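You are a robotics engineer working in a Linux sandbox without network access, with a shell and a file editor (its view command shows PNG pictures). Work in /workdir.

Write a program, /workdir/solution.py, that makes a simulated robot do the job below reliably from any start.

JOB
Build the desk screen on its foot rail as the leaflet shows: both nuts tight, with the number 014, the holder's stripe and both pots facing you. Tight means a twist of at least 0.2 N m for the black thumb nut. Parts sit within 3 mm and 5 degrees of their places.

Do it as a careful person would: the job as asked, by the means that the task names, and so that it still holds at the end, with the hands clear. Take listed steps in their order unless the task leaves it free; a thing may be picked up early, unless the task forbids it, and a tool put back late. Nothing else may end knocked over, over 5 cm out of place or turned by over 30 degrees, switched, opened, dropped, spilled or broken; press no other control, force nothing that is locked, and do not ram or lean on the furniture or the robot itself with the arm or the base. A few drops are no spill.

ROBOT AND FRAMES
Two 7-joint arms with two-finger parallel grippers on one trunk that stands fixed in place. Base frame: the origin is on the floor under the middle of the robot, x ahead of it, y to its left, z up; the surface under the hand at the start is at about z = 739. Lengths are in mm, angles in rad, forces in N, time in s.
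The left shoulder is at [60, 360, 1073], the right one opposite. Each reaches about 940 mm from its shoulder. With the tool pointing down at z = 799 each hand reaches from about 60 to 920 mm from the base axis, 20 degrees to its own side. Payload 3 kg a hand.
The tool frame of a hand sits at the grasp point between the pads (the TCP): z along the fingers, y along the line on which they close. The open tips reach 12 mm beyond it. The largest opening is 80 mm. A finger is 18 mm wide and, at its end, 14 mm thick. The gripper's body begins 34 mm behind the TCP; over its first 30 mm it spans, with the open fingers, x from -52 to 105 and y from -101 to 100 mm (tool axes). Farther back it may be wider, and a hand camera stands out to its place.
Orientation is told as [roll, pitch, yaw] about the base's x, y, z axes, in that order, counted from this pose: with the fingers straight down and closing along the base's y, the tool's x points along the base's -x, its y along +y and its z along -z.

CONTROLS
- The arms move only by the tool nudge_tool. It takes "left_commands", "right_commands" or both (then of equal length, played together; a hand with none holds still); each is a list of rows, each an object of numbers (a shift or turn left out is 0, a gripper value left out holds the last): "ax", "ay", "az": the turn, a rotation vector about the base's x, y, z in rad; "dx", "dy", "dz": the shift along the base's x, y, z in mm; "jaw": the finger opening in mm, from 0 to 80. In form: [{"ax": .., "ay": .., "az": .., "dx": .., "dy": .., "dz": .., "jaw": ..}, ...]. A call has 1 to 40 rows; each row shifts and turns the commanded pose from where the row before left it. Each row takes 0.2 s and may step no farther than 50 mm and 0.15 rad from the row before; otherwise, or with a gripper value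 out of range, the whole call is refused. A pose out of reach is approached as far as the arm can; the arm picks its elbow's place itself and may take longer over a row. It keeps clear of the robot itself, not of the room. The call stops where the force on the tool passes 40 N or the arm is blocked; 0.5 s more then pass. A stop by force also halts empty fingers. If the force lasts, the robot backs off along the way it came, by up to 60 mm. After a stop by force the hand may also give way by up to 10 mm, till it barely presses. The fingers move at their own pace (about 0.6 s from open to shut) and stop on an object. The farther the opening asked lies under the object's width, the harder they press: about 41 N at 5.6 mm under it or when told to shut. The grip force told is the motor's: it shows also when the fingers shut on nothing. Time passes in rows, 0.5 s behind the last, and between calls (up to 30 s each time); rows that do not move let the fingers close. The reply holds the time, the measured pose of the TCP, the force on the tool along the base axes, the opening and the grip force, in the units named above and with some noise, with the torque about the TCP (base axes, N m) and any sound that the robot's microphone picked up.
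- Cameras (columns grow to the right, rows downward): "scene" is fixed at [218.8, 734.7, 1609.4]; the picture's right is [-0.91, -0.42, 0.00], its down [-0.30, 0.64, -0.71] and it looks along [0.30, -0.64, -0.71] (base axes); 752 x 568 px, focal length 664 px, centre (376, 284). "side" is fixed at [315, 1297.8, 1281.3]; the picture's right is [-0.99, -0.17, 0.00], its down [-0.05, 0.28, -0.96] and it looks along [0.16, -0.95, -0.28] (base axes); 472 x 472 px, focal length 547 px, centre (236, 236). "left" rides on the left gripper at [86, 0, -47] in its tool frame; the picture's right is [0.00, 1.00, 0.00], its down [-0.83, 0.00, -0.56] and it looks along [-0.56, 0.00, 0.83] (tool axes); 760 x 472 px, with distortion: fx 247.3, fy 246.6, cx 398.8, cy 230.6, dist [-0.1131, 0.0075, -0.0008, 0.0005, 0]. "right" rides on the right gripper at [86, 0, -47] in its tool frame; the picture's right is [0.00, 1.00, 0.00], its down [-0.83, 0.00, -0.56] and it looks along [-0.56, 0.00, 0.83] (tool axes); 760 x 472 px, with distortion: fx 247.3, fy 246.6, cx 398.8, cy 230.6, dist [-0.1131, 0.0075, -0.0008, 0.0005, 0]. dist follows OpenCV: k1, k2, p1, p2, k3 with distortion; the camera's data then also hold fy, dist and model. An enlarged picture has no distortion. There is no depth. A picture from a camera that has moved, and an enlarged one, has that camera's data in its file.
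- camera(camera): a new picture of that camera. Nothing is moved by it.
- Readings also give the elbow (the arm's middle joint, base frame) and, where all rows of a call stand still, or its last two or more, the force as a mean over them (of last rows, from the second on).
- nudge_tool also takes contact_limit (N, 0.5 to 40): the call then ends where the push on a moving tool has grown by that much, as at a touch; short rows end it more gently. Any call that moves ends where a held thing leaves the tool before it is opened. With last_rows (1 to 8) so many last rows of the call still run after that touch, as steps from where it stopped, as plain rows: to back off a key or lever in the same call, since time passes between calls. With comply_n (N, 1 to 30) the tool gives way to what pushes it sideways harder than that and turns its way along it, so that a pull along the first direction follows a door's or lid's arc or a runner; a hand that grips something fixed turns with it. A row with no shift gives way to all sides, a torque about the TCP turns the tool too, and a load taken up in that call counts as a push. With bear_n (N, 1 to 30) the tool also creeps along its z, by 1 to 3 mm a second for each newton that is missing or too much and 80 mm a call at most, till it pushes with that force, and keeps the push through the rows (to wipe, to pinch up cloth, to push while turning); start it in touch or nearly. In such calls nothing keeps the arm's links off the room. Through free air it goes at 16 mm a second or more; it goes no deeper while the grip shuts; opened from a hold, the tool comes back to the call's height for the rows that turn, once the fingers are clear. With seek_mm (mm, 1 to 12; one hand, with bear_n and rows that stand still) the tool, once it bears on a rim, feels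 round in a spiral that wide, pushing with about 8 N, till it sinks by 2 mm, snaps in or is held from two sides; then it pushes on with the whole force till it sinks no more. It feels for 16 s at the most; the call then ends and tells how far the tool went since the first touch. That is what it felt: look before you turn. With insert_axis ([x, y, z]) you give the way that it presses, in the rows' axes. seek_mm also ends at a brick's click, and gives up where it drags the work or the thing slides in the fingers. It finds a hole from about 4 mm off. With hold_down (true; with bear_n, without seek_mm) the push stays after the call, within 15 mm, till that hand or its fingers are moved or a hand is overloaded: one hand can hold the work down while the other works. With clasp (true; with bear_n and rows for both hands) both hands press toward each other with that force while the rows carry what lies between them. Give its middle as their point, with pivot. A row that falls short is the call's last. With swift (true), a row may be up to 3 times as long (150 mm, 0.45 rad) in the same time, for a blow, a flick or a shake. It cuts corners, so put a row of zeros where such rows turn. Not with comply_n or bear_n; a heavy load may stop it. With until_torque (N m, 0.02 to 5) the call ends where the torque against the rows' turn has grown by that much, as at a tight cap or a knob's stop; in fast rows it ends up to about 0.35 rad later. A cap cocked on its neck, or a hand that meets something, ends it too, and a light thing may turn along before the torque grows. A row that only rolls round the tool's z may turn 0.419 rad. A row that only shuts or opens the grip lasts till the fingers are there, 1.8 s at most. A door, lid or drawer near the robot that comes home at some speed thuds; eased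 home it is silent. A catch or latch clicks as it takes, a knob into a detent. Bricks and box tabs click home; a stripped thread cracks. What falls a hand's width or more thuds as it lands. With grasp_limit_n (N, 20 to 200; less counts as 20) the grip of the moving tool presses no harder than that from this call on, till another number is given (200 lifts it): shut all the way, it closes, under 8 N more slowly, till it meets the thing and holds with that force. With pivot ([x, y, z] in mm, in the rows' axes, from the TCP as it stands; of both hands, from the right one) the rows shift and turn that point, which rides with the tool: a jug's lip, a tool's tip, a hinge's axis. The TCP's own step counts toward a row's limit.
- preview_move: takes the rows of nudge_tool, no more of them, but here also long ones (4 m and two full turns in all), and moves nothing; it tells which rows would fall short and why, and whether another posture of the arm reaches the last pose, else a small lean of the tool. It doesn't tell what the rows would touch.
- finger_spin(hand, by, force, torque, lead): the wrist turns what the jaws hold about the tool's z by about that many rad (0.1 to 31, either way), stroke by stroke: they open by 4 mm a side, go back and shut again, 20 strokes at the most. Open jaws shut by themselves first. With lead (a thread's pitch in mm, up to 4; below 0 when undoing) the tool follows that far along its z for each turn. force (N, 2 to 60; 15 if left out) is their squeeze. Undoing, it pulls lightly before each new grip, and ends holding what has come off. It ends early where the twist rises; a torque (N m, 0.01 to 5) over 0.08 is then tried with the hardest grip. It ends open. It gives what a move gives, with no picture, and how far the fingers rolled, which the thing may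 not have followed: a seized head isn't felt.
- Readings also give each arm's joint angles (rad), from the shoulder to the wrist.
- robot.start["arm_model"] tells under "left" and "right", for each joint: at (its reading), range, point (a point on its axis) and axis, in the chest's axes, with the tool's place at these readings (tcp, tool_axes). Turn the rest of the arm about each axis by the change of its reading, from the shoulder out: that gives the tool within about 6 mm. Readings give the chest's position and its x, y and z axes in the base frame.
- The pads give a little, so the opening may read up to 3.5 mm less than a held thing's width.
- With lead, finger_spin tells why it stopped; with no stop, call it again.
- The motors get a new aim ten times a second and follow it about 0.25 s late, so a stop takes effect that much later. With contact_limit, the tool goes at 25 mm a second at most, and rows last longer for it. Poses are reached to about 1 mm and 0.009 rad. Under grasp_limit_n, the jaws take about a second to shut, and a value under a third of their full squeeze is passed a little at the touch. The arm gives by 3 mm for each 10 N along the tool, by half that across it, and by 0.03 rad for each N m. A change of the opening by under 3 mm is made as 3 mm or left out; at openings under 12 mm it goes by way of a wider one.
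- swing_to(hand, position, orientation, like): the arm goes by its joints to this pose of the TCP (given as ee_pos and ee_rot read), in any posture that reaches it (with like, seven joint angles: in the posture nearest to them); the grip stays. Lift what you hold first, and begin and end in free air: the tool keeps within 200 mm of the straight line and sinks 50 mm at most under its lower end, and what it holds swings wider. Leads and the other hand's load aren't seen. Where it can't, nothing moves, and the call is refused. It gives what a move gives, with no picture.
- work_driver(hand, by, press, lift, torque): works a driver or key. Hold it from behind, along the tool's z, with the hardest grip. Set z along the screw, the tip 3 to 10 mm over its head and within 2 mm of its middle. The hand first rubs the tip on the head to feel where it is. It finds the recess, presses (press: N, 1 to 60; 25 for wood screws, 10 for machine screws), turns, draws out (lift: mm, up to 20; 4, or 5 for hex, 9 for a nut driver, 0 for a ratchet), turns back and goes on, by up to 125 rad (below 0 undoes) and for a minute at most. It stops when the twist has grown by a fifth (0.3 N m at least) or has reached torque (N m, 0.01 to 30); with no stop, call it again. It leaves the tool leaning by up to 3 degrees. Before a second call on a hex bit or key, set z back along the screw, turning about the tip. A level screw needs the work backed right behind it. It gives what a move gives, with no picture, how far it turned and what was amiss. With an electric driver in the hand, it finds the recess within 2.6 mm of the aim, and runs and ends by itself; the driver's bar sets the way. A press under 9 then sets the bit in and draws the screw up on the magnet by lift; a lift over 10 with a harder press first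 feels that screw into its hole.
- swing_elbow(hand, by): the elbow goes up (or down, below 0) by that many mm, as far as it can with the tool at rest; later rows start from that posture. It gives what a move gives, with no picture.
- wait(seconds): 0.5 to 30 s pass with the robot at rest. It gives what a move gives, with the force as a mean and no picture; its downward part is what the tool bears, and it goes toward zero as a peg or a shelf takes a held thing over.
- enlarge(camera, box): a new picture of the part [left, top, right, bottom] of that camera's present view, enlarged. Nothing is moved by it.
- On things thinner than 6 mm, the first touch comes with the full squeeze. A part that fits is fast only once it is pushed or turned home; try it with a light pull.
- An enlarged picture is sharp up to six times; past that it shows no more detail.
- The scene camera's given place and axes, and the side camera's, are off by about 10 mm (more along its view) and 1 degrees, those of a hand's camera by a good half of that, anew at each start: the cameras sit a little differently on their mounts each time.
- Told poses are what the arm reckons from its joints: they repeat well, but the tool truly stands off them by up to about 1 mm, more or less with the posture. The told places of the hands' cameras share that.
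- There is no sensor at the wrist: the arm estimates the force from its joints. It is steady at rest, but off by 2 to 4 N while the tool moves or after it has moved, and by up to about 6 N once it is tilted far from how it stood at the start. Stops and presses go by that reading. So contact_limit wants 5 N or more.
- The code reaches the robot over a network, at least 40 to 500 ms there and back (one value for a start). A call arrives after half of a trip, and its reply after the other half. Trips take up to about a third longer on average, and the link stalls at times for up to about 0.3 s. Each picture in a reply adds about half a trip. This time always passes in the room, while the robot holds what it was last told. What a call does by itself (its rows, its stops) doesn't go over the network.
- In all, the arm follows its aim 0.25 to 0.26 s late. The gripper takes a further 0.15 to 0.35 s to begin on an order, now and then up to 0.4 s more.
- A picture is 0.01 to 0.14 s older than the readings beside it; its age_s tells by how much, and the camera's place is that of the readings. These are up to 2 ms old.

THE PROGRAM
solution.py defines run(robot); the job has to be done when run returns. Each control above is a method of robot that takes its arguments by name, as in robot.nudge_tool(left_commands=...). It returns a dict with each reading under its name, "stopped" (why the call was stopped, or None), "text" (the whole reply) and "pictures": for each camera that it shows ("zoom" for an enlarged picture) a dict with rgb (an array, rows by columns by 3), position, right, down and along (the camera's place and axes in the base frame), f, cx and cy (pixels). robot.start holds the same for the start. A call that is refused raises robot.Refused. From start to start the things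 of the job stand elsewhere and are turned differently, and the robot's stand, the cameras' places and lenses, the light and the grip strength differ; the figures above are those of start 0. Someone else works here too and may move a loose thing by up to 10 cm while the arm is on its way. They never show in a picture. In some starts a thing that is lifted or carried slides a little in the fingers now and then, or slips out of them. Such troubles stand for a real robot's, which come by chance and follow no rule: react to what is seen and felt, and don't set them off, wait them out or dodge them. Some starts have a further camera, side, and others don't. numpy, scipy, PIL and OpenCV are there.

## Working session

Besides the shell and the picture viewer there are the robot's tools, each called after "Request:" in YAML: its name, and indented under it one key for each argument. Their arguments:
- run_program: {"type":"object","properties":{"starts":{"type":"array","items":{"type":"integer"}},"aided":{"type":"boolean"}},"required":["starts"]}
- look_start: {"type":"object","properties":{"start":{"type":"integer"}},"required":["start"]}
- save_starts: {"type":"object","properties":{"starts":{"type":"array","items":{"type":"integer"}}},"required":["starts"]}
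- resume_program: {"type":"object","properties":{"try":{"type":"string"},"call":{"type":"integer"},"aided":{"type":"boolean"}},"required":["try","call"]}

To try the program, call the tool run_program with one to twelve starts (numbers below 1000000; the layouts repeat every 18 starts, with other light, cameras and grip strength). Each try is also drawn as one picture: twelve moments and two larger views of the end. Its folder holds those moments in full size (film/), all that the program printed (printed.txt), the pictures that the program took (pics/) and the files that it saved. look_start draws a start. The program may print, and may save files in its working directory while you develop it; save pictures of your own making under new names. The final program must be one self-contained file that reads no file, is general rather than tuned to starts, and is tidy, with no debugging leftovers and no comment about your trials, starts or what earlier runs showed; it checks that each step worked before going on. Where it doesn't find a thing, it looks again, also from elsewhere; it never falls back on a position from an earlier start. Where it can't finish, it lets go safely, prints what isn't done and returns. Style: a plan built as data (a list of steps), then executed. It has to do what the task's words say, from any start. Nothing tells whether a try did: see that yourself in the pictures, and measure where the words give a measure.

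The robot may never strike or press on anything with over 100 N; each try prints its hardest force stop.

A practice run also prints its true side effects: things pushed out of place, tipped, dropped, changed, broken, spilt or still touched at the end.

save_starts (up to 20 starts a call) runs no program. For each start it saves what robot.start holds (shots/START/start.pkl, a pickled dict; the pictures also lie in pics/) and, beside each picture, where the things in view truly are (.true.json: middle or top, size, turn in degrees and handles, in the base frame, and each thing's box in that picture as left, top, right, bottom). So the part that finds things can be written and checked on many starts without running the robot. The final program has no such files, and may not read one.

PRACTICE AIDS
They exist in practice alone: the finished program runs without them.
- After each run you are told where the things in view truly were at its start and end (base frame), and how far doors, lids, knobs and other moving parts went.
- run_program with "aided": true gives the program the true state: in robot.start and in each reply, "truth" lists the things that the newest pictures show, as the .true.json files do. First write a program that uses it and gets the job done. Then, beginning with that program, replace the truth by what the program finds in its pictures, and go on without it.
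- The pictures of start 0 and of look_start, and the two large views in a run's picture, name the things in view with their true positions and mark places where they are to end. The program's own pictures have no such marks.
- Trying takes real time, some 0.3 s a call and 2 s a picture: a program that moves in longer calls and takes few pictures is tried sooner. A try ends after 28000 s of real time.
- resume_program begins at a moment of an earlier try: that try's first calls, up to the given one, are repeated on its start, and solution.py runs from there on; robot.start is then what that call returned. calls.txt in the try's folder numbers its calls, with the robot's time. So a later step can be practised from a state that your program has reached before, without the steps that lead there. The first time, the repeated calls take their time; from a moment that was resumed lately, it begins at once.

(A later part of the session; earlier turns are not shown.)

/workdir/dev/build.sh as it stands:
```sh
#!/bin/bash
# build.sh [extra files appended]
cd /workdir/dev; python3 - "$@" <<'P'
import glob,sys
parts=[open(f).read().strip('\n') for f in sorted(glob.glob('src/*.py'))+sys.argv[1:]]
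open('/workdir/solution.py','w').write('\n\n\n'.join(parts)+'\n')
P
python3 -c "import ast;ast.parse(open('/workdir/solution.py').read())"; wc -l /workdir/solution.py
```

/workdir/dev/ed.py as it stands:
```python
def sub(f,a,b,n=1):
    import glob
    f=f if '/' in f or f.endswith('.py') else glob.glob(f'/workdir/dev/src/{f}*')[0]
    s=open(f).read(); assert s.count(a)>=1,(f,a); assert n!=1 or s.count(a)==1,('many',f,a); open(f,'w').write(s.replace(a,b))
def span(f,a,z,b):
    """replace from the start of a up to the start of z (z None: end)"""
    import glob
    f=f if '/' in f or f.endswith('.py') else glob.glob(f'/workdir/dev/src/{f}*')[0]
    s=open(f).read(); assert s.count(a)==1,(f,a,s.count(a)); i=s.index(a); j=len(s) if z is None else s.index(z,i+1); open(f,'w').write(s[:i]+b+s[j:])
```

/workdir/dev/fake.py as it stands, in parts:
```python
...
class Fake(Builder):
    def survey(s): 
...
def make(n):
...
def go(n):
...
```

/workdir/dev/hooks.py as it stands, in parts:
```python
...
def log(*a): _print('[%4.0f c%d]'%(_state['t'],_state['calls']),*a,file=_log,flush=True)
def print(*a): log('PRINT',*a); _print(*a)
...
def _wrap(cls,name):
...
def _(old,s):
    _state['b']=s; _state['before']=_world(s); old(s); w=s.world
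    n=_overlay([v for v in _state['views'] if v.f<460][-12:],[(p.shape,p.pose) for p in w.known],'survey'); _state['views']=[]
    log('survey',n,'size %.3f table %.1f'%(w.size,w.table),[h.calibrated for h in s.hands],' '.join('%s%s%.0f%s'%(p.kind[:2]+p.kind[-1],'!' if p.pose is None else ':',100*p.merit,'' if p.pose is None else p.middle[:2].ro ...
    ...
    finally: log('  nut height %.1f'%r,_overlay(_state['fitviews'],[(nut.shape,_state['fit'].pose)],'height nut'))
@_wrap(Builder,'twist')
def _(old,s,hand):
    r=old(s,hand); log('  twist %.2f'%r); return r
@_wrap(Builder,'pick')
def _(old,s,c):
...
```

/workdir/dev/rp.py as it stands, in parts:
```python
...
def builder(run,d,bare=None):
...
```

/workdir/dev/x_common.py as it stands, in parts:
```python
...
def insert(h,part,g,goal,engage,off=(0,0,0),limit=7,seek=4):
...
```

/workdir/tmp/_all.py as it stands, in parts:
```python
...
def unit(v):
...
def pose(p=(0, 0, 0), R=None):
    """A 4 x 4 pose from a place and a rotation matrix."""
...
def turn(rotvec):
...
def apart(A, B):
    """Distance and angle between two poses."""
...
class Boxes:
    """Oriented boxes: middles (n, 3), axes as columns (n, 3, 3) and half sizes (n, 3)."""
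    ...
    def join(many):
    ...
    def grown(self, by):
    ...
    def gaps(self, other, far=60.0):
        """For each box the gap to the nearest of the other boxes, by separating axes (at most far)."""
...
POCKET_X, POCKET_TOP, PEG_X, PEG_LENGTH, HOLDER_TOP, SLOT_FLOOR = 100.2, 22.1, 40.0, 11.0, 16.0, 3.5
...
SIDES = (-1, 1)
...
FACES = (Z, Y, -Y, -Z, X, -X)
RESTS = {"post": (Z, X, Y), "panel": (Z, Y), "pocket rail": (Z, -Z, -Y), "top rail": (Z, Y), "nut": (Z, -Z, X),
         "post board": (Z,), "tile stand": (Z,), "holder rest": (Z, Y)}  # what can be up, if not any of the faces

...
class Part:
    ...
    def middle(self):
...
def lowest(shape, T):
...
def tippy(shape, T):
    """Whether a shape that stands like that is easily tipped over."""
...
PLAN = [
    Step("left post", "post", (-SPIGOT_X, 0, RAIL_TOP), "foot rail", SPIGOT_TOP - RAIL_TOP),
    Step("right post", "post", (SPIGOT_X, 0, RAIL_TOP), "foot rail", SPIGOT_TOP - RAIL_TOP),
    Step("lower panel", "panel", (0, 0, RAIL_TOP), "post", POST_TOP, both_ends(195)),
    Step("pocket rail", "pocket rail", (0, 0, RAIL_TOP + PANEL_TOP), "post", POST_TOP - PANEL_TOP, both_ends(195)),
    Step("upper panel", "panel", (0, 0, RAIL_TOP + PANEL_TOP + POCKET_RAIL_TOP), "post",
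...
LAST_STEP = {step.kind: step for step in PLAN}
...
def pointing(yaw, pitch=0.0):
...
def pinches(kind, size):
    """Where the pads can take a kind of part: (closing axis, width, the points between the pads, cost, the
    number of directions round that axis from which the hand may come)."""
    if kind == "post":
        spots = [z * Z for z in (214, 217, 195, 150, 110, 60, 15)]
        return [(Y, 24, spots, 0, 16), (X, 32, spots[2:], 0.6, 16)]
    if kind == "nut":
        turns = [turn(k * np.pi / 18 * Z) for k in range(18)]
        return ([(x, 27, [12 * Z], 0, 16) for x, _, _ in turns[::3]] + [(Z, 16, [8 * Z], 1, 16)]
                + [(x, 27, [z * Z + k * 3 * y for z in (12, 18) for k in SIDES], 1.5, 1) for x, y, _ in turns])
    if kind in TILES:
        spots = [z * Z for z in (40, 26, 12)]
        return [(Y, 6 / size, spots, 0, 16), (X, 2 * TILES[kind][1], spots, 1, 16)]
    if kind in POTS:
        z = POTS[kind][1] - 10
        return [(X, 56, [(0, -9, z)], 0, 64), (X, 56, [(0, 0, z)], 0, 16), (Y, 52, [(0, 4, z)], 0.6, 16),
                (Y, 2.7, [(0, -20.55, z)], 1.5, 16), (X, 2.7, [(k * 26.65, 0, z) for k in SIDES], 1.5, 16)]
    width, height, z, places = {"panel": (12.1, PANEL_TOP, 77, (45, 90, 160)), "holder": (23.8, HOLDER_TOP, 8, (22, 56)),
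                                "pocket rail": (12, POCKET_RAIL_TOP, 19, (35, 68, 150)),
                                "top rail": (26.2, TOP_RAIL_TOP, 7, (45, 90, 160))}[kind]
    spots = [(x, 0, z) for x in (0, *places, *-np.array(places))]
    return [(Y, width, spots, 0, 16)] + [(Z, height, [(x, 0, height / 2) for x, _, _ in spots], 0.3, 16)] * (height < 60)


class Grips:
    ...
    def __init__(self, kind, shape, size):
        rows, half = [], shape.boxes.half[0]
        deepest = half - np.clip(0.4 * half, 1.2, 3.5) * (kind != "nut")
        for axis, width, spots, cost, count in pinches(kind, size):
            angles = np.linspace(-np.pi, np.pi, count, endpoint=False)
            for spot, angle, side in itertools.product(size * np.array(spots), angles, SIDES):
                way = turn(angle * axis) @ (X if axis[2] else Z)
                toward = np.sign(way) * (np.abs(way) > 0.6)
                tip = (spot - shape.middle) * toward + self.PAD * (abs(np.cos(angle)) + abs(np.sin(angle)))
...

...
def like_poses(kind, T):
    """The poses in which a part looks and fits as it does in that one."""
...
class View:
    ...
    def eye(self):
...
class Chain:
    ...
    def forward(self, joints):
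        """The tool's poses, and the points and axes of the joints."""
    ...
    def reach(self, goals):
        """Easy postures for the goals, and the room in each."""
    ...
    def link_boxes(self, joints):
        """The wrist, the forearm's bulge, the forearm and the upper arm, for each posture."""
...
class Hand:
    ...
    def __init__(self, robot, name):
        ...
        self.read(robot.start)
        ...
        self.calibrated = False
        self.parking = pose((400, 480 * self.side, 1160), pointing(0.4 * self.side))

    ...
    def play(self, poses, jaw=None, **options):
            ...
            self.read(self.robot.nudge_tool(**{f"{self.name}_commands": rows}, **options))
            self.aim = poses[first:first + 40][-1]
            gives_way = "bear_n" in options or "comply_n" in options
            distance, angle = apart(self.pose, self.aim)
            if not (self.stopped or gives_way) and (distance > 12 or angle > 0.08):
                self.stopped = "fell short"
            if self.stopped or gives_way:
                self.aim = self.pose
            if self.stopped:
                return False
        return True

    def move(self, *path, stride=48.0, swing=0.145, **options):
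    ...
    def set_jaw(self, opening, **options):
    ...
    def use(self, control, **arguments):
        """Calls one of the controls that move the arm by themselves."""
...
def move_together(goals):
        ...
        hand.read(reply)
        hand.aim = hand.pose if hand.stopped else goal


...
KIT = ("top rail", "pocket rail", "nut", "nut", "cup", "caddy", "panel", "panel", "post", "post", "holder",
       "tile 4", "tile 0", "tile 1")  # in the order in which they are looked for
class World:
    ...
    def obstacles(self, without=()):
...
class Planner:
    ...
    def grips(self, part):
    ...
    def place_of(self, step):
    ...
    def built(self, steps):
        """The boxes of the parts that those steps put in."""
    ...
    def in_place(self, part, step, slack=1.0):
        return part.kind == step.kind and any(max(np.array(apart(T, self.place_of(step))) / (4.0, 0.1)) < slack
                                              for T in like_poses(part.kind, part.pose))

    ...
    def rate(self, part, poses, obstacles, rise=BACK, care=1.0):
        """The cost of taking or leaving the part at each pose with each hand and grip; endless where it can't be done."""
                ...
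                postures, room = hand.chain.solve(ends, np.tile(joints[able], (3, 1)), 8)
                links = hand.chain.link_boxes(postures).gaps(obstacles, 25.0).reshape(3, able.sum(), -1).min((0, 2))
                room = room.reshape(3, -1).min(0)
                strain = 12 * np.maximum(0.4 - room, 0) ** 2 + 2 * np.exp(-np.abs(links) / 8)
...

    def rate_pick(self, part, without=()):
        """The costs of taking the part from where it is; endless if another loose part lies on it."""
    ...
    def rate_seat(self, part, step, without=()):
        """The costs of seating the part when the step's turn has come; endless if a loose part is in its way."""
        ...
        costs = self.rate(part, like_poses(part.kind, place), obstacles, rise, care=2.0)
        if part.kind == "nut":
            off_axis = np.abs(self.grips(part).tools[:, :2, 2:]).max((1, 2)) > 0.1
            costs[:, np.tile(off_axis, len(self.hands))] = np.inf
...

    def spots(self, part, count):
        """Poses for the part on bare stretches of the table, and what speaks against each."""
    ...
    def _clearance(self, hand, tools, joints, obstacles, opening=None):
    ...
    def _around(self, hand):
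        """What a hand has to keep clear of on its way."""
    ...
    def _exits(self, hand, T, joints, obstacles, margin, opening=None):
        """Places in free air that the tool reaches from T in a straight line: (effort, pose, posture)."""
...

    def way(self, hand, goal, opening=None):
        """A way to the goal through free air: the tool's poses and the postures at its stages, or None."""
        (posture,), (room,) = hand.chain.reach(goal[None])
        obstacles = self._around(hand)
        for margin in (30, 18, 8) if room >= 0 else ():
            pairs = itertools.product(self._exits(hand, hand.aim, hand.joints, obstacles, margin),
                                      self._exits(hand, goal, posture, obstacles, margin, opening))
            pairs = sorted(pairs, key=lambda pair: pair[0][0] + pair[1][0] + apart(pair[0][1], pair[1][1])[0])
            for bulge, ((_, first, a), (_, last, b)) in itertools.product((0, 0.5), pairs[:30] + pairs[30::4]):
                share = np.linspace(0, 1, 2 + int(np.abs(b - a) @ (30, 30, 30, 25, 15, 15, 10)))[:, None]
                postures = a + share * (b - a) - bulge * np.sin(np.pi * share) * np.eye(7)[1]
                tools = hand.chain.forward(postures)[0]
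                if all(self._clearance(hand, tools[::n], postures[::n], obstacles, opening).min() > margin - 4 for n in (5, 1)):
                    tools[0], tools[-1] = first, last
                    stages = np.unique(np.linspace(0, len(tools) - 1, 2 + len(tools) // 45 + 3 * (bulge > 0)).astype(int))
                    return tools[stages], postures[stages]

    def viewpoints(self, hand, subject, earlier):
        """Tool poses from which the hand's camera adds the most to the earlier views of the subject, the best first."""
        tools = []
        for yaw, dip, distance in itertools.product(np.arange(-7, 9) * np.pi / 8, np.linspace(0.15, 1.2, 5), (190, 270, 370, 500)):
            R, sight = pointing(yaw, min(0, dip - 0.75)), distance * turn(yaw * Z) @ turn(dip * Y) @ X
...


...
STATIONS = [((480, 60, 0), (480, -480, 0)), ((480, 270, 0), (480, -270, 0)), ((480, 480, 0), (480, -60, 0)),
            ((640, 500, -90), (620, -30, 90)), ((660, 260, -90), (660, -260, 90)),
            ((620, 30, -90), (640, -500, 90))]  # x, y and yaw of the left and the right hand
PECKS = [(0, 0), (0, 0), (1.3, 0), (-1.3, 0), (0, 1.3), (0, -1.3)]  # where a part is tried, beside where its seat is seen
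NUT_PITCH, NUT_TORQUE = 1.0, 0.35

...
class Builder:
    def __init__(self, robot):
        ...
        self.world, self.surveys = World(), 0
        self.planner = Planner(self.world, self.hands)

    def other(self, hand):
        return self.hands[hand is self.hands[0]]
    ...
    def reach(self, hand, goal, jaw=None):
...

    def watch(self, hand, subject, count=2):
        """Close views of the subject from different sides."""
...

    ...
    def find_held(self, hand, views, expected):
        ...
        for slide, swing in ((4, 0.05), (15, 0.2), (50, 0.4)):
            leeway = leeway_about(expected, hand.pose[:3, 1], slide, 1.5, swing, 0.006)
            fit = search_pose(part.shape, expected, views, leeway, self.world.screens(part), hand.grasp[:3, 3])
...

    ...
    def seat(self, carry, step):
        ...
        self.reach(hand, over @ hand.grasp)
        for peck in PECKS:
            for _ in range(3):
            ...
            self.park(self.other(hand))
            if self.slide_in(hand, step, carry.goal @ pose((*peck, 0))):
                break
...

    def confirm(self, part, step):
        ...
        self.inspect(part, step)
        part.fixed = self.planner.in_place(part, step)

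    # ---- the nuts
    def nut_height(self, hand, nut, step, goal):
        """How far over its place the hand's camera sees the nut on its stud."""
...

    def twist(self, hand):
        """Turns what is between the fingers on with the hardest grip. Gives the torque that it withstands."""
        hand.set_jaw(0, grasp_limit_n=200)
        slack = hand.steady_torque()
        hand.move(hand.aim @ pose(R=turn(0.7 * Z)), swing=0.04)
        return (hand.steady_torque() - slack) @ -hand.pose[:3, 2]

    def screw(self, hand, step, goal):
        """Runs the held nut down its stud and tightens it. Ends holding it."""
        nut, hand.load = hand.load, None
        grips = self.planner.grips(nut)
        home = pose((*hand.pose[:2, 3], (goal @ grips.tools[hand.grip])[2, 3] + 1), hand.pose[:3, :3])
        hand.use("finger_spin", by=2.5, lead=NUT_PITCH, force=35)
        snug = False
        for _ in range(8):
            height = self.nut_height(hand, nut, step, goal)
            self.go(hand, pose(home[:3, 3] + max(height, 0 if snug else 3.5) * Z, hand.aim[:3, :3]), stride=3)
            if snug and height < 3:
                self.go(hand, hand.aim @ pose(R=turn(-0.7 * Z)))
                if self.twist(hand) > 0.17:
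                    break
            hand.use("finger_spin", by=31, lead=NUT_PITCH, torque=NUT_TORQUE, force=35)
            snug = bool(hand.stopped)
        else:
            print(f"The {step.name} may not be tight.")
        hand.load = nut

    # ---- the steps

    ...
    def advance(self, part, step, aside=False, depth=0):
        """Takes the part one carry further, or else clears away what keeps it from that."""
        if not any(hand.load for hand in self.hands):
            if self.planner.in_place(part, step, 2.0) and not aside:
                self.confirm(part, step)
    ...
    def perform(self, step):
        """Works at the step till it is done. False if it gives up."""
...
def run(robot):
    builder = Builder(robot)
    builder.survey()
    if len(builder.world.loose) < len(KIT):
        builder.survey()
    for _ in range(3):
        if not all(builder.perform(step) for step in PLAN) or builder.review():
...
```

View /workdir/tmp/m.jpg

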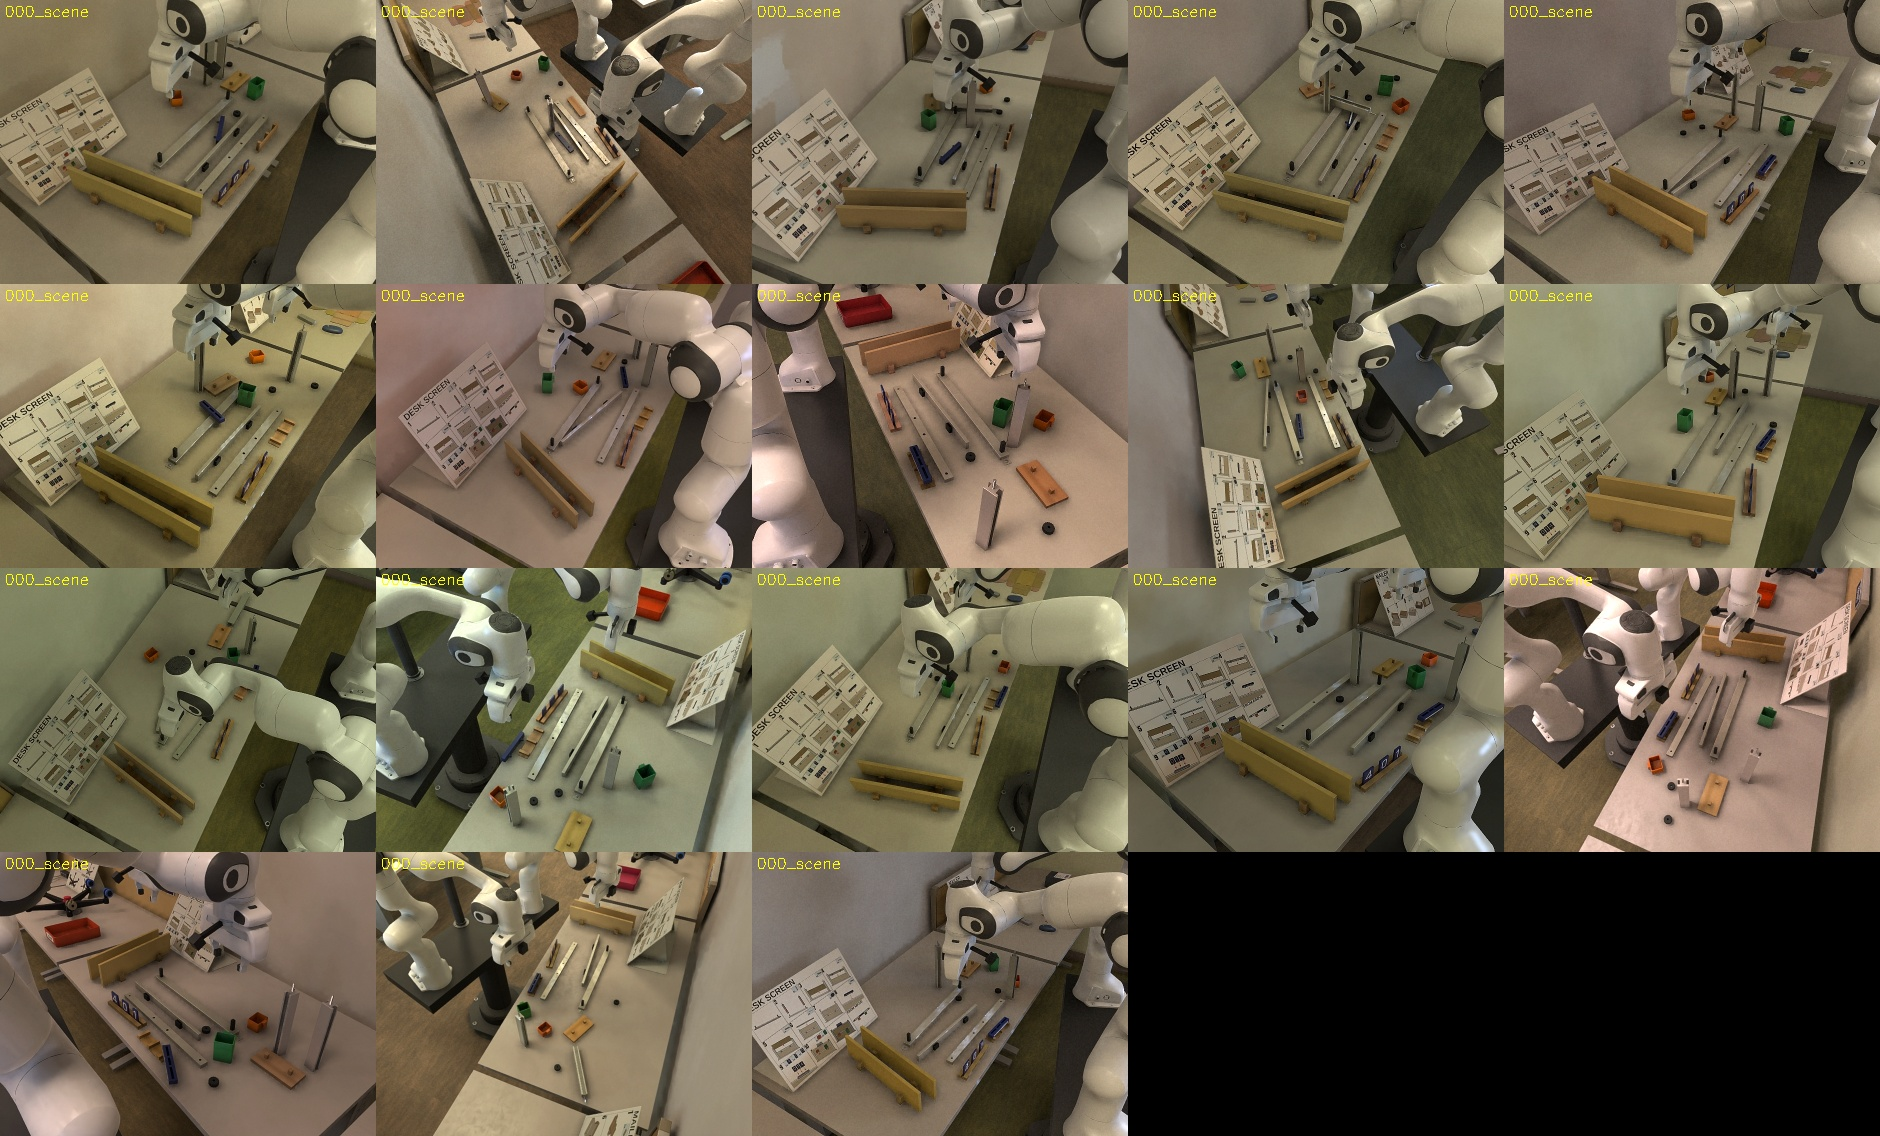

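```bash
cd /workdir/dev; cp -r src ../tmp/src_ctx6; cat > /tmp/e.py <<'E'
import sys; sys.path.insert(0,'/workdir/dev')
from ed import *
sub('40','pose((400, 480 * self.side, 1160), pointing(0.4 * self.side))','pose((330, 660 * self.side, 1180), pointing(0.6 * self.side))')
sub('40','''            self.aim = poses[first:first + 40][-1]
            gives_way = "bear_n" in options or "comply_n" in options
            distance, angle = apart(self.pose, self.aim)
            if not (self.stopped or gives_way) and (distance > 12 or angle > 0.08):
                self.stopped = "fell short"
            if self.stopped or gives_way:
                self.aim = self.pose
            if self.stopped:
                return False
        return True
''','''            if not self.arrived(poses[first:first + 40][-1]):
                return False
        return True

    def arrived(self, goal):
        """Whether the last rows got to their goal. Notes the pose that the next ones start from."""
        distance, angle = apart(self.pose, goal)
        if not self.stopped and (distance > 12 or angle > 0.08):
            self.stopped = "fell short"
        self.aim = self.pose if self.stopped else goal
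        return not self.stopped
''')
sub('40','''        hand.aim = hand.pose if hand.stopped else goal
''','''        hand.arrived(goal)
''')
sub('25','''RESTS = {"post": (Z, X, Y), "panel": (Z, Y), "pocket rail": (Z, -Z, -Y), "top rail": (Z, Y), "nut": (Z, -Z, X),
         "post board": (Z,), "tile stand": (Z,), "holder rest": (Z, Y)}  # what can be up, if not any of the faces''',
'''RESTS = {"post": (Z, X, Y), "panel": (Z, Y), "pocket rail": (Z, -Z, -Y, Y), "top rail": (Z, Y), "nut": (Z, -Z, X),
         "holder": (*FACES[:4], *unit([(0, k * 11, 8.9) for k in SIDES])),
         "cup": (Z, -Z, X, -X, Y, unit((0, -51, 8))), "caddy": (*FACES, unit((0, -14, 8))),
         "post board": (Z,), "tile stand": (Z,), "holder rest": (Z, Y)}  # what can be up, if not any of the faces''')
sub('60','''        return part.kind == step.kind and any(max(np.array(apart(T, self.place_of(step))) / (4.0, 0.1)) < slack
                                              for T in like_poses(part.kind, part.pose))''',
'''        middle = pose(part.shape.middle)
        return part.kind == step.kind and any(max(np.divide(apart(T @ middle, self.place_of(step) @ middle), (4.2, 0.13))) < slack
                                              for T in like_poses(part.kind, part.pose))''')
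sub('70','''            ((640, 500, -90), (620, -30, 90)), ((660, 260, -90), (660, -260, 90)),
            ((620, 30, -90), (640, -500, 90))]  # x, y and yaw of the left and the right hand
PECKS = [(0, 0), (0, 0), (1.3, 0), (-1.3, 0), (0, 1.3), (0, -1.3)]  # where a part is tried, beside where its seat is seen
NUT_PITCH, NUT_TORQUE = 1.0, 0.35''','''            ((640, 500, -90), (620, -30, 90)), ((750, 330, -90), (750, -330, 90)), ((660, 260, -90), (660, -260, 90)),
            ((620, 30, -90), (640, -500, 90))]  # x, y and yaw of the left and the right hand
PECKS = [0.7 * k ** 0.5 * turn(2.4 * k * Z) @ X for k in range(14)]  # where a part is tried, round where its seat is seen
NUT_PITCH, NUT_TORQUE = 1.0, 0.3''')
sub('70','''        self.planner = Planner(self.world, self.hands)
''','''        self.planner = Planner(self.world, self.hands)
        self.pecks = {step: itertools.cycle(PECKS) for step in PLAN}
''')
sub('70','for peck in PECKS:','for peck in itertools.islice(self.pecks[step], 7):')
sub('70','carry.goal @ pose((*peck, 0))','carry.goal @ pose(peck)')
sub('70','''        if part.kind == "nut":
            self.screw(''','''        self.pecks[step] = itertools.cycle(PECKS)
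        if part.kind == "nut":
            self.screw(''')
sub('70','slide, 1.5, swing, 0.006','slide, 2.4, swing, 0.006')
sub('70','''        part.fixed = self.planner.in_place(part, step)
''','''        if self.planner.in_place(part, step):
            part.pose, part.fixed = self.planner.place_of(step), True
''')
span('70','    def twist(','    # ---- the steps','''    def twist(self, hand):
        """Turns what is between the fingers on with the hardest grip, till they slide round it."""
        self.go(hand, hand.aim @ pose(R=turn(-0.7 * Z)))
        hand.set_jaw(0, grasp_limit_n=200)
        hand.move(hand.aim @ pose(R=turn(0.7 * Z)), swing=0.04)

    def screw(self, hand, step, goal):
        """Runs the held nut down its stud, tightens it and makes sure that it withstands the torque."""
        nut, hand.load = hand.load, None
        home = np.r_[hand.pose[:2, 3], (goal @ self.planner.grips(nut).tools[hand.grip])[2, 3] + 1]
        hand.use("finger_spin", by=2.5, lead=NUT_PITCH, force=35)
        snug = False
        for _ in range(9):
            height = self.nut_height(hand, nut, step, goal)
            self.go(hand, pose(home + max(height, 0 if snug else 3.5) * Z, hand.aim[:3, :3]), stride=3)
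            seated = snug and height < 3
            if seated:
                self.twist(hand)
            hand.use("finger_spin", by=31, lead=NUT_PITCH, torque=NUT_TORQUE, force=35)
            snug = bool(hand.stopped)
            if seated and snug:
                break
        else:
            print(f"The {step.name} may not be tight.")
        hand.load = nut

''')
sub('70','''    def watch(self''','''    def search(self):
        """Surveys the table till all parts are found, three times at the most."""
        for _ in range(3):
            self.survey()
            if sum(part.kind in KIT for part in self.world.known) == len(KIT):
                break

    def watch(self''')
sub('70','''for hand in self.hands):
            self.survey()''','''for hand in self.hands):
            self.search()''')
sub('80','''    builder.survey()
    if len(builder.world.loose) < len(KIT):
        builder.survey()
''','''    builder.search()
''')
sub('/workdir/dev/hooks.py','''@_wrap(Builder,'twist')
def _(old,s,hand):
    r=old(s,hand); log('  twist %.2f'%r); return r
''','''@_wrap(Builder,'twist')
def _(old,s,hand):
    old(s,hand); log('  twist',hand.torque*1000)
''')
sub('/workdir/dev/hooks.py',"if v.f<460][-12:]","if v.f<460][-14:]")
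E
python3 /tmp/e.py; cat fake.py; cat all.sh; sed -n 1,75p src/10_*
```

```text
"""Kinematic stand-in for the robot, to test the planner offline."""
from top import *
from det import NAMES
def true_world(n):
    size,parts,L=load_world(n); tr=truth(n); table=parts[0].pose[2,3]
    out=[parts[0]]
    for kind in KIT+STANDS:
        if any(p.kind==kind for p in out): continue
        for t in [t for t in tr if t['name']==NAMES.get(kind,kind)]:
            sh=shape_of(kind,size); near=min([p for p in parts if p.kind==kind],key=lambda p:np.linalg.norm(p.middle-t['centre']))
            if t['tilt']<1:
                T=pose(t['centre'],turn(np.radians(t['yaw'])*Z))@pose(-sh.hull.middle[0]); S=on_table(sh,T,table,2.5); T=T if S is None else S
            else:
                T=near.pose
                if kind=='holder' and t['tilt']<45 and np.cos(np.radians(t['yaw'])-np.arctan2(T[1,0],T[0,0]))<0: T=T@pose(R=turn(np.pi*Z))
            out.append(Part(kind,sh,T))
    out[0].fixed=True
    return size,table,out,L
class Robot:
    class Refused(Exception): pass
    def __init__(s,n):
        s.start=pickle.load(open(f'/workdir/shots/{n}/start.pkl','rb')); s.state={k:v for k,v in s.start.items()}; s.t=0; s.swings=0
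    def set(s,h,T,q):
        s.state[h+'_ee_pos']=T[:3,3]; s.state[h+'_ee_rot']=Rotation.from_matrix(T[:3,:3]@DOWN.T).as_euler('xyz'); s.state[h+'_joint angles']=q
    def nudge_tool(s,left_commands=None,right_commands=None,**kw):
        s.state['stopped']='twist' if 'until_torque' in kw else None
        for h,rows in zip(s.b.hands,(left_commands,right_commands)):
            if not rows: continue
            s.t+=0.7+0.2*len(rows); T=h.aim.copy(); q=h.joints
            for r in rows[:3] if 'until_torque' in kw else rows:
                T=pose(T[:3,3]+[r['dx'],r['dy'],r['dz']],turn([r['ax'],r['ay'],r['az']])@T[:3,:3])
                assert np.linalg.norm([r['dx'],r['dy'],r['dz']])<=50 and np.linalg.norm([r['ax'],r['ay'],r['az']])<=.15
                (q,),(room,)=h.chain.solve(T[None],q[None],6)
                if 'jaw' in r: s.state[h.name+'_gripper_width']=r['jaw'] or s.width
                if room<-0.5: T=h.chain.forward(q[None])[0][0]; print('   short',h.name,q); break
            s.set(h.name,T,q)
        return s.state
    def swing_to(s,hand,position,orientation,like):
        h=s.b.hands[hand=='right']; T=pose(position,Rotation.from_euler('xyz',orientation).as_matrix()@DOWN); s.swings+=1; s.t+=3
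        s.set(hand,T,h.chain.solve(T[None],np.array([like]),10)[0][0]); return s.state
    def finger_spin(s,**k): s.state['stopped']='twist'; return s.state
class Fake(Builder):
    def survey(s): 
        if not s.surveys: move_together({h:h.parking for h in s.hands})
        s.surveys+=1
    def inspect(s,part,step=None):
        hand=min(s.hands,key=lambda hand: np.linalg.norm(hand.chain.shoulder-part.middle)+.3*np.linalg.norm(hand.pose[:3,3]-part.middle)); s.park(s.other(hand))
        s.watch(hand,Subject([part],part.middle,np.inf,s.world.screens(part)))
    def watch(s,hand,subject,count=2):
        v=Builder.watch(s,hand,subject,count); T=subject.pieces[0][0].pose
        sd=np.sqrt(np.trace(np.linalg.inv(sum(subject.insight(x.camera) for x in v)),axis1=1,axis2=2)) if v else np.array([99])
        if len(v)<count or VERBOSE: print('   views',subject.pieces[0][0].kind,len(subject.pieces),hand.name[0],sd,*[((x.eye-subject.points.mean(0))@T[:3,:3]).round() for x in v])
        return v
    def screw(s,*a): pass
    def carry_out(s,c,step):
        g=s.planner.grips(c.part); a,b=c.part.pose@g.tools[c.grip],c.goal@g.tools[c.grip]; s.robot.width=g.widths[c.grip]
        tilt=lambda T:np.degrees(np.arccos(np.clip(-T[2,2],-1,1)))
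        if c.cost>(8 if c.seats else 13) or VERBOSE: print('  %-11s %-11s %s w%.0f tilt %.0f>%.0f at %s cost %.1f %s'%(step.name,c.part.kind,c.hand.name[0],g.widths[c.grip],tilt(a),tilt(b),g.tools[c.grip][:3,3].round(),c.cost,'SEAT' if c.seats else 'to %s up %s'%(c.goal[:2,3].round(),c.goal[2,:3].round())),flush=True)
        if not c.seats: s.extra.append((c.part.shape.boxes.at(c.goal),(0,0,255)))
        Builder.carry_out(s,c,step)
VERBOSE=False
import lib
class V: 
    def __init__(s,h): s.camera=h.pose@h.mount; s.eye=s.camera[:3,3]; s.screens=Boxes(); s.tool=h.pose
    def shift(s,step): pass
Hand.look=lambda s,*a:V(s)
lib.search_pose=lambda shape,T,*a:Fit(T,1,1000)
lib.fit_pose=lambda shape,T,*a:Fit(T,1,1000)
def make(n):
    r=Robot(n); b=r.b=Fake(r); b.robot=r; w=b.world; w.size,w.table,w.parts,w.leaflets=true_world(n); w.foot=w.parts[0]; b.extra=[]
    f=f'/workdir/tmp/bare{n}.npy'
    if not os.path.exists(f):
        S=Survey(survey(n),w.table); S.cover(w.leaflets)
        for p in w.parts: S.cover(p.boxes,p.shape.faces[:,6])
        np.save(f,S.bare_table(Boxes.join(p.boxes for p in w.loose if p.kind!='panel')))
    w.bare=np.load(f); b.survey(); return b
def go(n):
    t=time.time(); b=make(n); print('LAYOUT',n); first=[Part(p.kind,p.shape,p.pose) for p in b.world.parts]
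    for step in PLAN:
        if not b.perform(step): print('  FAILED',step.name); break
    print('  cpu %.0f sim %.0f swings %d'%(time.time()-t,b.robot.t,b.robot.swings))
    cv2.imwrite(f'/workdir/tmp/plan{n}.png',topview(first,b.world.leaflets,extra=b.extra))
if __name__=='__main__':
    VERBOSE=len(sys.argv)==2
    for n in map(int,sys.argv[1:]): go(n)
#!/bin/bash
# all.sh script : runs script on layouts 0..17 on two cores
cd /workdir/dev; export OMP_NUM_THREADS=1 OPENBLAS_NUM_THREADS=1
python3 $1 ${2:-0 1 2 3 4 5 6 7 8} > ../tmp/d0.txt 2>&1 & python3 $1 ${3:-9 10 11 12 13 14 15 16 17} > ../tmp/d1.txt 2>&1; wait; cat ../tmp/d0.txt ../tmp/d1.txt
# ---------------------------------------------------------------- poses and boxes

X, Y, Z = np.eye(3)


def unit(v):
    v = np.asarray(v, float)
    return v / (np.linalg.norm(v, axis=-1, keepdims=True) + 1e-12)


def pose(p=(0, 0, 0), R=None):
    """A 4 x 4 pose from a place and a rotation matrix."""
    T = np.eye(4)
    T[:3, 3] = p
    if R is not None:
        T[:3, :3] = R
    return T


def turn(rotvec):
    return cv2.Rodrigues(np.asarray(rotvec, float))[0]


def rotvec(R):
    return Rotation.from_matrix(R).as_rotvec()


def inverse(T):
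    return pose(-T[:3, :3].T @ T[:3, 3], T[:3, :3].T)


def apply(T, points):
    return np.asarray(points, float) @ T[:3, :3].T + T[:3, 3]


def transformed(poses, rows, points=True):
    """Each of the points (or directions) under each of the poses."""
    result = rows @ poses[:, :3, :3].transpose(0, 2, 1)
    return result + poses[:, None, :3, 3] if points else result


def shifted(T, step):
    """The pose moved by a step in base axes."""
    return pose(step) @ T


def twisted(T, about, by):
    """The pose turned by a rotation vector (base axes) round a point."""
    return pose(about, turn(by)) @ pose(-np.asarray(about, float)) @ T


def frame(z, y):
    """The rotation with that z axis and its y axis as near as can be to y."""
    z = unit(z)
    x = unit(np.cross(y, z))
    return np.column_stack([x, np.cross(z, x), z])


def between(A, B, share):
    w = rotvec(B[:3, :3] @ A[:3, :3].T)
    return pose(A[:3, 3] + share * (B[:3, 3] - A[:3, 3]), turn(share * w) @ A[:3, :3])


def apart(A, B):
    """Distance and angle between two poses."""
    cosine = (np.trace(A[:3, :3].T @ B[:3, :3]) - 1) / 2
    return np.linalg.norm(A[:3, 3] - B[:3, 3]), np.arccos(np.clip(cosine, -1, 1))


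class Boxes:
    """Oriented boxes: middles (n, 3), axes as columns (n, 3, 3) and half sizes (n, 3)."""

    def __init__(self, middle=(), axes=(), half=()):
        self.middle = np.reshape(middle, (-1, 3)).astype(float)
        self.axes = np.reshape(axes, (-1, 3, 3)).astype(float)
```

```bash
cd /workdir/dev; echo "VERB=False; STOP_AFTER=None" > ../tmp/opt.py; ./build.sh hooks.py ../tmp/opt.py; timeout 570 ./all.sh fake.py "0 6 10" "17 2 16" | grep -v "cost"
```

```text
2323 /workdir/solution.py
LAYOUT 0
holder: there is no way to move the holder
holder: there is no way to move the holder
holder: there is no way to move the holder
holder: there is no way to move the holder
holder: there is no way to move the holder
holder: there is no way to move the holder
holder: there is no way to move the holder
holder: there is no way to move the holder
holder: there is no way to move the holder
  FAILED holder
  cpu 59 sim 995 swings 197
LAYOUT 6
  cpu 54 sim 1466 swings 299
LAYOUT 10
left post: the right hand finds no way to stand clear
left post: the right hand finds no way to stand clear
left post: the right hand finds no way to stand clear
left post: the right hand finds no way to stand clear
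left post: the right hand finds no way to stand clear
left post: the right hand finds no way to stand clear
left post: the right hand finds no way to stand clear
left post: the right hand finds no way to stand clear
left post: the right hand finds no way to stand clear
  FAILED left post
  cpu 29 sim 81 swings 18
LAYOUT 17
caddy: the left hand finds no free way
caddy: the left hand finds no free way
  cpu 58 sim 1492 swings 311
LAYOUT 2
holder: there is no way to move the holder
holder: there is no way to move the holder
holder: there is no way to move the holder
holder: there is no way to move the holder
holder: there is no way to move the holder
holder: there is no way to move the holder
holder: there is no way to move the holder
holder: there is no way to move the holder
holder: there is no way to move the holder
  FAILED holder
  cpu 65 sim 970 swings 203
LAYOUT 16
  cpu 60 sim 1497 swings 309
```

```bash
cd /workdir/dev; cat > /tmp/t.py <<'E'
import sys; sys.path.insert(0,'/workdir/dev')
from fake import *
for n in (0,2,3,11):
    b=make(n); p=b.planner; w=b.world; h=[x for x in w.parts if x.kind=='holder'][0]; step=LAST_STEP['holder']
    for s in PLAN[:8]:
        x=[x for x in w.loose if x.kind==s.kind][0]; x.pose=p.place_of(s); x.fixed=True
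    a=p.rate_pick(h); e=p.rate_seat(h,step); g=p.grips(h)
    print(n,'up',h.pose[2,:3],h.middle,lowest(h.shape,h.pose)-w.table,'pick',np.isfinite(a).sum(),a.min(),'seat',np.isfinite(e).sum(),e.min(),'direct',(a+e).min())
    sp,ag=p.spots(h,150); c=p.rate(h,sp,w.obstacles([h]))
    for up in RESTS['holder']:
        m=sp[:,2,:3]@up>.99; print('  ',up,m.sum(),'in %.1f out %.1f'%((a+c[m]).min(),(c[m]+e).min()),tippy(h.shape,sp[m][0]))
E
OMP_NUM_THREADS=1 python3 /tmp/t.py
```

```text
0 up [-0.  1. -0.] [ 482.33 -142.24  752.18] 0.6161425443760891 pick 1 4.338319429296879 seat 43 0.49125936711698165 direct inf
   [0. 0. 1.] 25 in inf out 0.8 True
   [0. 1. 0.] 25 in 9.0 out inf False
   [-0. -1. -0.] 25 in inf out inf False
   [-0. -0. -1.] 25 in inf out inf False
   [ 0.   -0.78  0.63] 25 in inf out inf False
   [0.   0.78 0.63] 25 in inf out inf False
2 up [ 0.  1. -0.] [550.04  72.58 750.43] -0.05646392011306034 pick 0 inf seat 47 0.6685052447940851 direct inf
   [0. 0. 1.] 25 in inf out 1.0 True
   [0. 1. 0.] 25 in inf out inf False
   [-0. -1. -0.] 25 in inf out inf False
   [-0. -0. -1.] 25 in inf out inf False
   [ 0.   -0.78  0.63] 25 in inf out inf False
   [0.   0.78 0.63] 25 in inf out inf False
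3 up [ 0. -1. -0.] [631.35  11.46 748.1 ] 0.10643699574063703 pick 0 inf seat 35 0.45502566789328247 direct inf
   [0. 0. 1.] 25 in inf out 0.7 True
   [0. 1. 0.] 25 in inf out inf False
   [-0. -1. -0.] 25 in inf out inf False
   [-0. -0. -1.] 25 in inf out inf False
   [ 0.   -0.78  0.63] 25 in inf out inf False
   [0.   0.78 0.63] 25 in inf out inf False
11 up [ 0.  1. -0.] [ 392.75 -178.17  753.09] -0.06503221748948818 pick 42 1.2894539814843462 seat 42 0.6122007989061831 direct inf
   [0. 0. 1.] 25 in inf out 0.9 True
   [0. 1. 0.] 25 in 2.3 out inf False
   [-0. -1. -0.] 25 in inf out inf False
   [-0. -0. -1.] 25 in inf out inf False
   [ 0.   -0.78  0.63] 25 in inf out inf False
   [0.   0.78 0.63] 25 in inf out inf False
```

```bash
cd /workdir/dev; cat > /tmp/e.py <<'E'
import sys; sys.path.insert(0,'/workdir/dev')
from ed import *
sub('25','''"holder": (*FACES[:4], *unit([(0, k * 11, 8.9) for k in SIDES])),
         "cup":''','''"holder": (*FACES, *ON_PEGS), "cup":''')
sub('25','''RESTS = {''','''ON_PEGS = unit([(0, k * PEG_LENGTH, 8.9) for k in SIDES])  # what is up when the holder leans on its pegs and an edge
RESTS = {''')
sub('27','''    return [(Y, width, spots, 0, 16)] + [(Z, height, [(x, 0, height / 2) for x, _, _ in spots], 0.3, 16)] * (height < 60)
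''','''    core = [(x, 0, height / 2) for x, _, _ in spots]
    return ([(Y, width, spots, 0, 16)] + [(Z, height, core, 0.3, 16)] * (height < 60)
            + [(np.cross(up, X), 25.6, core, 2, 16) for up in ON_PEGS if kind == "holder"])
''')
sub('27','(np.abs(way) > 0.6)','(np.abs(way) > 0.6) * (axis == 0)')
sub('60','''        if part.kind == "nut":
            off_axis = np.abs(self.grips(part).tools[:, :2, 2:]).max((1, 2)) > 0.1
            costs[:, np.tile(off_axis, len(self.hands))] = np.inf
''','''        tools = self.grips(part).tools
        unfit = np.abs(tools[:, :2, 2:]).max((1, 2)) > 0.1 if part.kind == "nut" else np.abs(tools[:, 2, 1]) > 0.1
        costs[:, np.tile(unfit, len(self.hands))] = np.inf
''')
E
python3 /tmp/e.py; cat > dbgway.py <<'E'
from fake import *
import fake
old=Planner.way
def way(p,hand,goal,opening=None):
    r=old(p,hand,goal,opening)
    if r is None:
        ob=p._around(hand); (q,),(room,)=hand.chain.reach(goal[None]); o=[h for h in p.hands if h is not hand][0]
        print('NOWAY',hand.name,hand.load and hand.load.kind,'from',hand.aim[:3,3].round(),hand.joints,'to',goal[:3,3].round(),q,'room %.2f'%room,'other',o.pose[:3,3].round(),[len(p._exits(hand,hand.aim,hand.joints,ob,m)) for m in (30,18,8)],[len(p._exits(hand,goal,q,ob,m,opening)) for m in (30,18,8)],p._clearance(hand,np.array([hand.aim,goal]),np.array([hand.joints,q]),ob))
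        if apart(goal,hand.parking)[0]<1: raise SystemExit
    return r
Planner.way=way
for n in map(int,sys.argv[1:]):
    try: go(n)
    except SystemExit: pass
E
timeout 570 ./all.sh dbgway.py "10 0" "17 2" | grep -v "cost"
```

```text
LAYOUT 10
NOWAY right None from [514. 304. 861.] [ 1.24  1.15 -0.3   0.9  -0.37  1.1   1.68] to [ 330. -660. 1180.] [-0.84 -0.49  0.    2.28  0.    1.35 -0.24] room 0.75 other [ 670.  240. 1036.] [0, 6, 7] [21, 21, 22] [26.27 32.  ]
LAYOUT 0
  cpu 67 sim 1570 swings 311
LAYOUT 17
NOWAY left None from [ 330.  660. 1180.] [-0.84 -0.5   0.    2.29 -0.    1.35 -0.24] to [ 352. -339.  810.] [ 1.48  1.01 -0.31  1.29 -0.3   0.84  1.67] room 0.40 other [ 330. -660. 1180.] [21, 21, 22] [0, 0, 0] [ 32.   -33.89]
caddy: the left hand finds no free way
NOWAY left None from [ 330.  660. 1180.] [-0.84 -0.5   0.    2.29 -0.    1.35 -0.24] to [ 352. -339.  810.] [ 1.48  1.01 -0.31  1.29 -0.3   0.84  1.67] room 0.40 other [ 330. -660. 1180.] [21, 21, 22] [0, 0, 0] [ 32.   -33.89]
caddy: the left hand finds no free way
  cpu 59 sim 1492 swings 311
LAYOUT 2
  cpu 72 sim 1547 swings 319
```

```bash
cd /workdir/dev; cat > /tmp/e.py <<'E'
import sys; sys.path.insert(0,'/workdir/dev')
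from ed import *
span('60','    def way(self','    def viewpoints','''    def way(self, hand, goal, opening=None):
        """A way to the goal through free air: the tool's poses and the postures at its stages, or None."""
        (posture,), (room,) = hand.chain.reach(goal[None])
        obstacles, limits = self._around(hand), hand.chain.limits
        for margin in (30, 18, 8) if room >= 0 else ():
            pairs = itertools.product(self._exits(hand, hand.aim, hand.joints, obstacles, margin),
                                      self._exits(hand, goal, posture, obstacles, margin, opening))
            pairs = sorted(pairs, key=lambda pair: pair[0][0] + pair[1][0] + apart(pair[0][1], pair[1][1])[0])
            plain = itertools.product((np.zeros(7), -0.5 * np.eye(7)[1]), pairs[:30] + pairs[30::4])
            detours = self.random.normal(size=(150, 7)) * np.outer(np.linspace(0.2, 0.7, 150), (1, 1, 0.5, 1, 0.5, 0.7, 0))
            for detour, ((_, first, a), (_, last, b)) in (*plain, *zip(detours, itertools.cycle(pairs[::3]))):
                count = 2 + int((np.abs(b - a) + 2 * np.abs(detour)) @ (30, 30, 30, 25, 15, 15, 10))
                postures = np.linspace(a, b, count) + np.outer(np.sin(np.linspace(0, np.pi, count)), detour)
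                tools = hand.chain.forward(postures)[0]
                if ((postures >= limits[:, 0]) & (postures <= limits[:, 1])).all() and all(
                        self._clearance(hand, tools[::n], postures[::n], obstacles, opening).min() > margin - 4 for n in (7, 1)):
                    tools[0], tools[-1] = first, last
                    stages = np.unique(np.linspace(0, count - 1, 2 + count // 45 + 3 * detour.any()).astype(int))
                    return tools[stages], postures[stages]

''')
sub('40','''pointing(0.6 * self.side))
''','''pointing(0.6 * self.side))
        self.parked = self.chain.link_boxes(self.chain.reach(self.parking[None])[0])
''')
sub('60','''                links = hand.chain.link_boxes(postures).gaps(obstacles, 25.0).reshape(3, able.sum(), -1).min((0, 2))
''','''                solid = Boxes.join([obstacles, self.hands[1 - k].parked.grown(45)])
                links = hand.chain.link_boxes(postures).gaps(solid, 25.0).reshape(3, able.sum(), -1).min((0, 2))
''')
E
python3 /tmp/e.py; (./all.sh dbgway.py > ../tmp/fake_all.txt 2>&1 &) ; ./build.sh hooks.py ../tmp/opt.py
```

```text
2330 /workdir/solution.py
```

```bash
cd /workdir; sleep 570; cat tmp/d0.txt tmp/d1.txt | grep -v "cost" | tr '\n' ' '
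```

```text
LAYOUT 0   cpu 71 sim 1623 swings 329 LAYOUT 1   cpu 52 sim 1419 swings 287 LAYOUT 2   cpu 64 sim 1529 swings 318 LAYOUT 3   cpu 56 sim 1516 swings 311 LAYOUT 4   cpu 70 sim 1449 swings 284 LAYOUT 5   cpu 50 sim 1558 swings 321 LAYOUT 6   cpu 54 sim 1479 swings 305 LAYOUT 7   cpu 54 sim 1488 swings 299 LAYOUT 8   cpu 48 sim 1455 swings 300 LAYOUT 9   cpu 57 sim 1464 swings 302 LAYOUT 10 caddy: there is no way to move the caddy caddy: there is no way to move the caddy caddy: there is no way to move the caddy caddy: there is no way to move the caddy caddy: there is no way to move the caddy caddy: there is no way to move the caddy caddy: there is no way to move the caddy caddy: there is no way to move the caddy caddy: there is no way to move the caddy   FAILED caddy   cpu 62 sim 1343 swings 277 LAYOUT 11   cpu 59 sim 1525 swings 313 LAYOUT 12   cpu 54 sim 1361 swings 277 LAYOUT 13   cpu 44 sim 1431 swings 293 LAYOUT 14   cpu 58 sim 1469 swings 296 LAYOUT 15   cpu 56 sim 1522 swings 306 LAYOUT 16   cpu 62 sim 1501 swings 310 LAYOUT 17   cpu 56 sim 1444 swings 297 
```

```bash
cd /workdir/dev; cat > /tmp/t.py <<'E'
import sys; sys.path.insert(0,'/workdir/dev')
from fake import *
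import fake
b=make(10); p=b.planner; w=b.world; c=[x for x in w.parts if x.kind=='caddy'][0]
for step in PLAN[:13]:
    a=p.rate_pick(c); e=p.rate_seat(c,PLAN[12],w.loose); print(step.name,c.middle.round(),np.isfinite(a).sum(),'%.1f'%a.min(),np.isfinite(e).sum(),'%.1f %.1f'%(e.min(),(a+e).min()))
    if step.kind=='caddy': break
    b.perform(step)
e=p.rate_seat(c,PLAN[12]); print(e.min(),[(x.kind,x.middle.round()) for x in w.known if not x.fixed])
sp,ag=p.spots(c,150); ob=Boxes.join([w.obstacles([c]), p.built(PLAN[:12]).grown(5)]); k=p.rate(c,sp,ob); print(len(sp),np.isfinite((a+k).min(1)).sum(),np.isfinite((e+k).min(1)).sum())
E
OMP_NUM_THREADS=1 python3 /tmp/t.py
```

```text
left post [ 906. -118.  763.] 0 inf 22 2.3 inf
right post [ 906. -118.  763.] 0 inf 22 2.3 inf
  right post  post        r w31 tilt 23>68 at [  0.   6. 148.] cost 13.1 SEAT
lower panel [ 906. -118.  763.] 0 inf 22 2.3 inf
pocket rail [ 906. -118.  763.] 0 inf 22 2.3 inf
upper panel [ 906. -118.  763.] 0 inf 22 2.3 inf
top rail [ 906. -118.  763.] 0 inf 22 2.3 inf
left nut [ 906. -118.  763.] 0 inf 22 2.3 inf
right nut [ 906. -118.  763.] 0 inf 22 2.3 inf
holder [ 906. -118.  763.] 0 inf 22 2.3 inf
tile 0 [ 906. -118.  763.] 0 inf 22 2.3 inf
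tile 1 [ 906. -118.  763.] 0 inf 22 2.3 inf
tile 4 [ 906. -118.  763.] 0 inf 22 2.3 inf
caddy [ 906. -118.  763.] 0 inf 22 2.3 inf
2.3434746995891693 [('cup', array([ 561., -245.,  781.])), ('caddy', array([ 906., -118.,  763.])), ('tile stand', array([451., 132., 752.]))]
150 0 86
```

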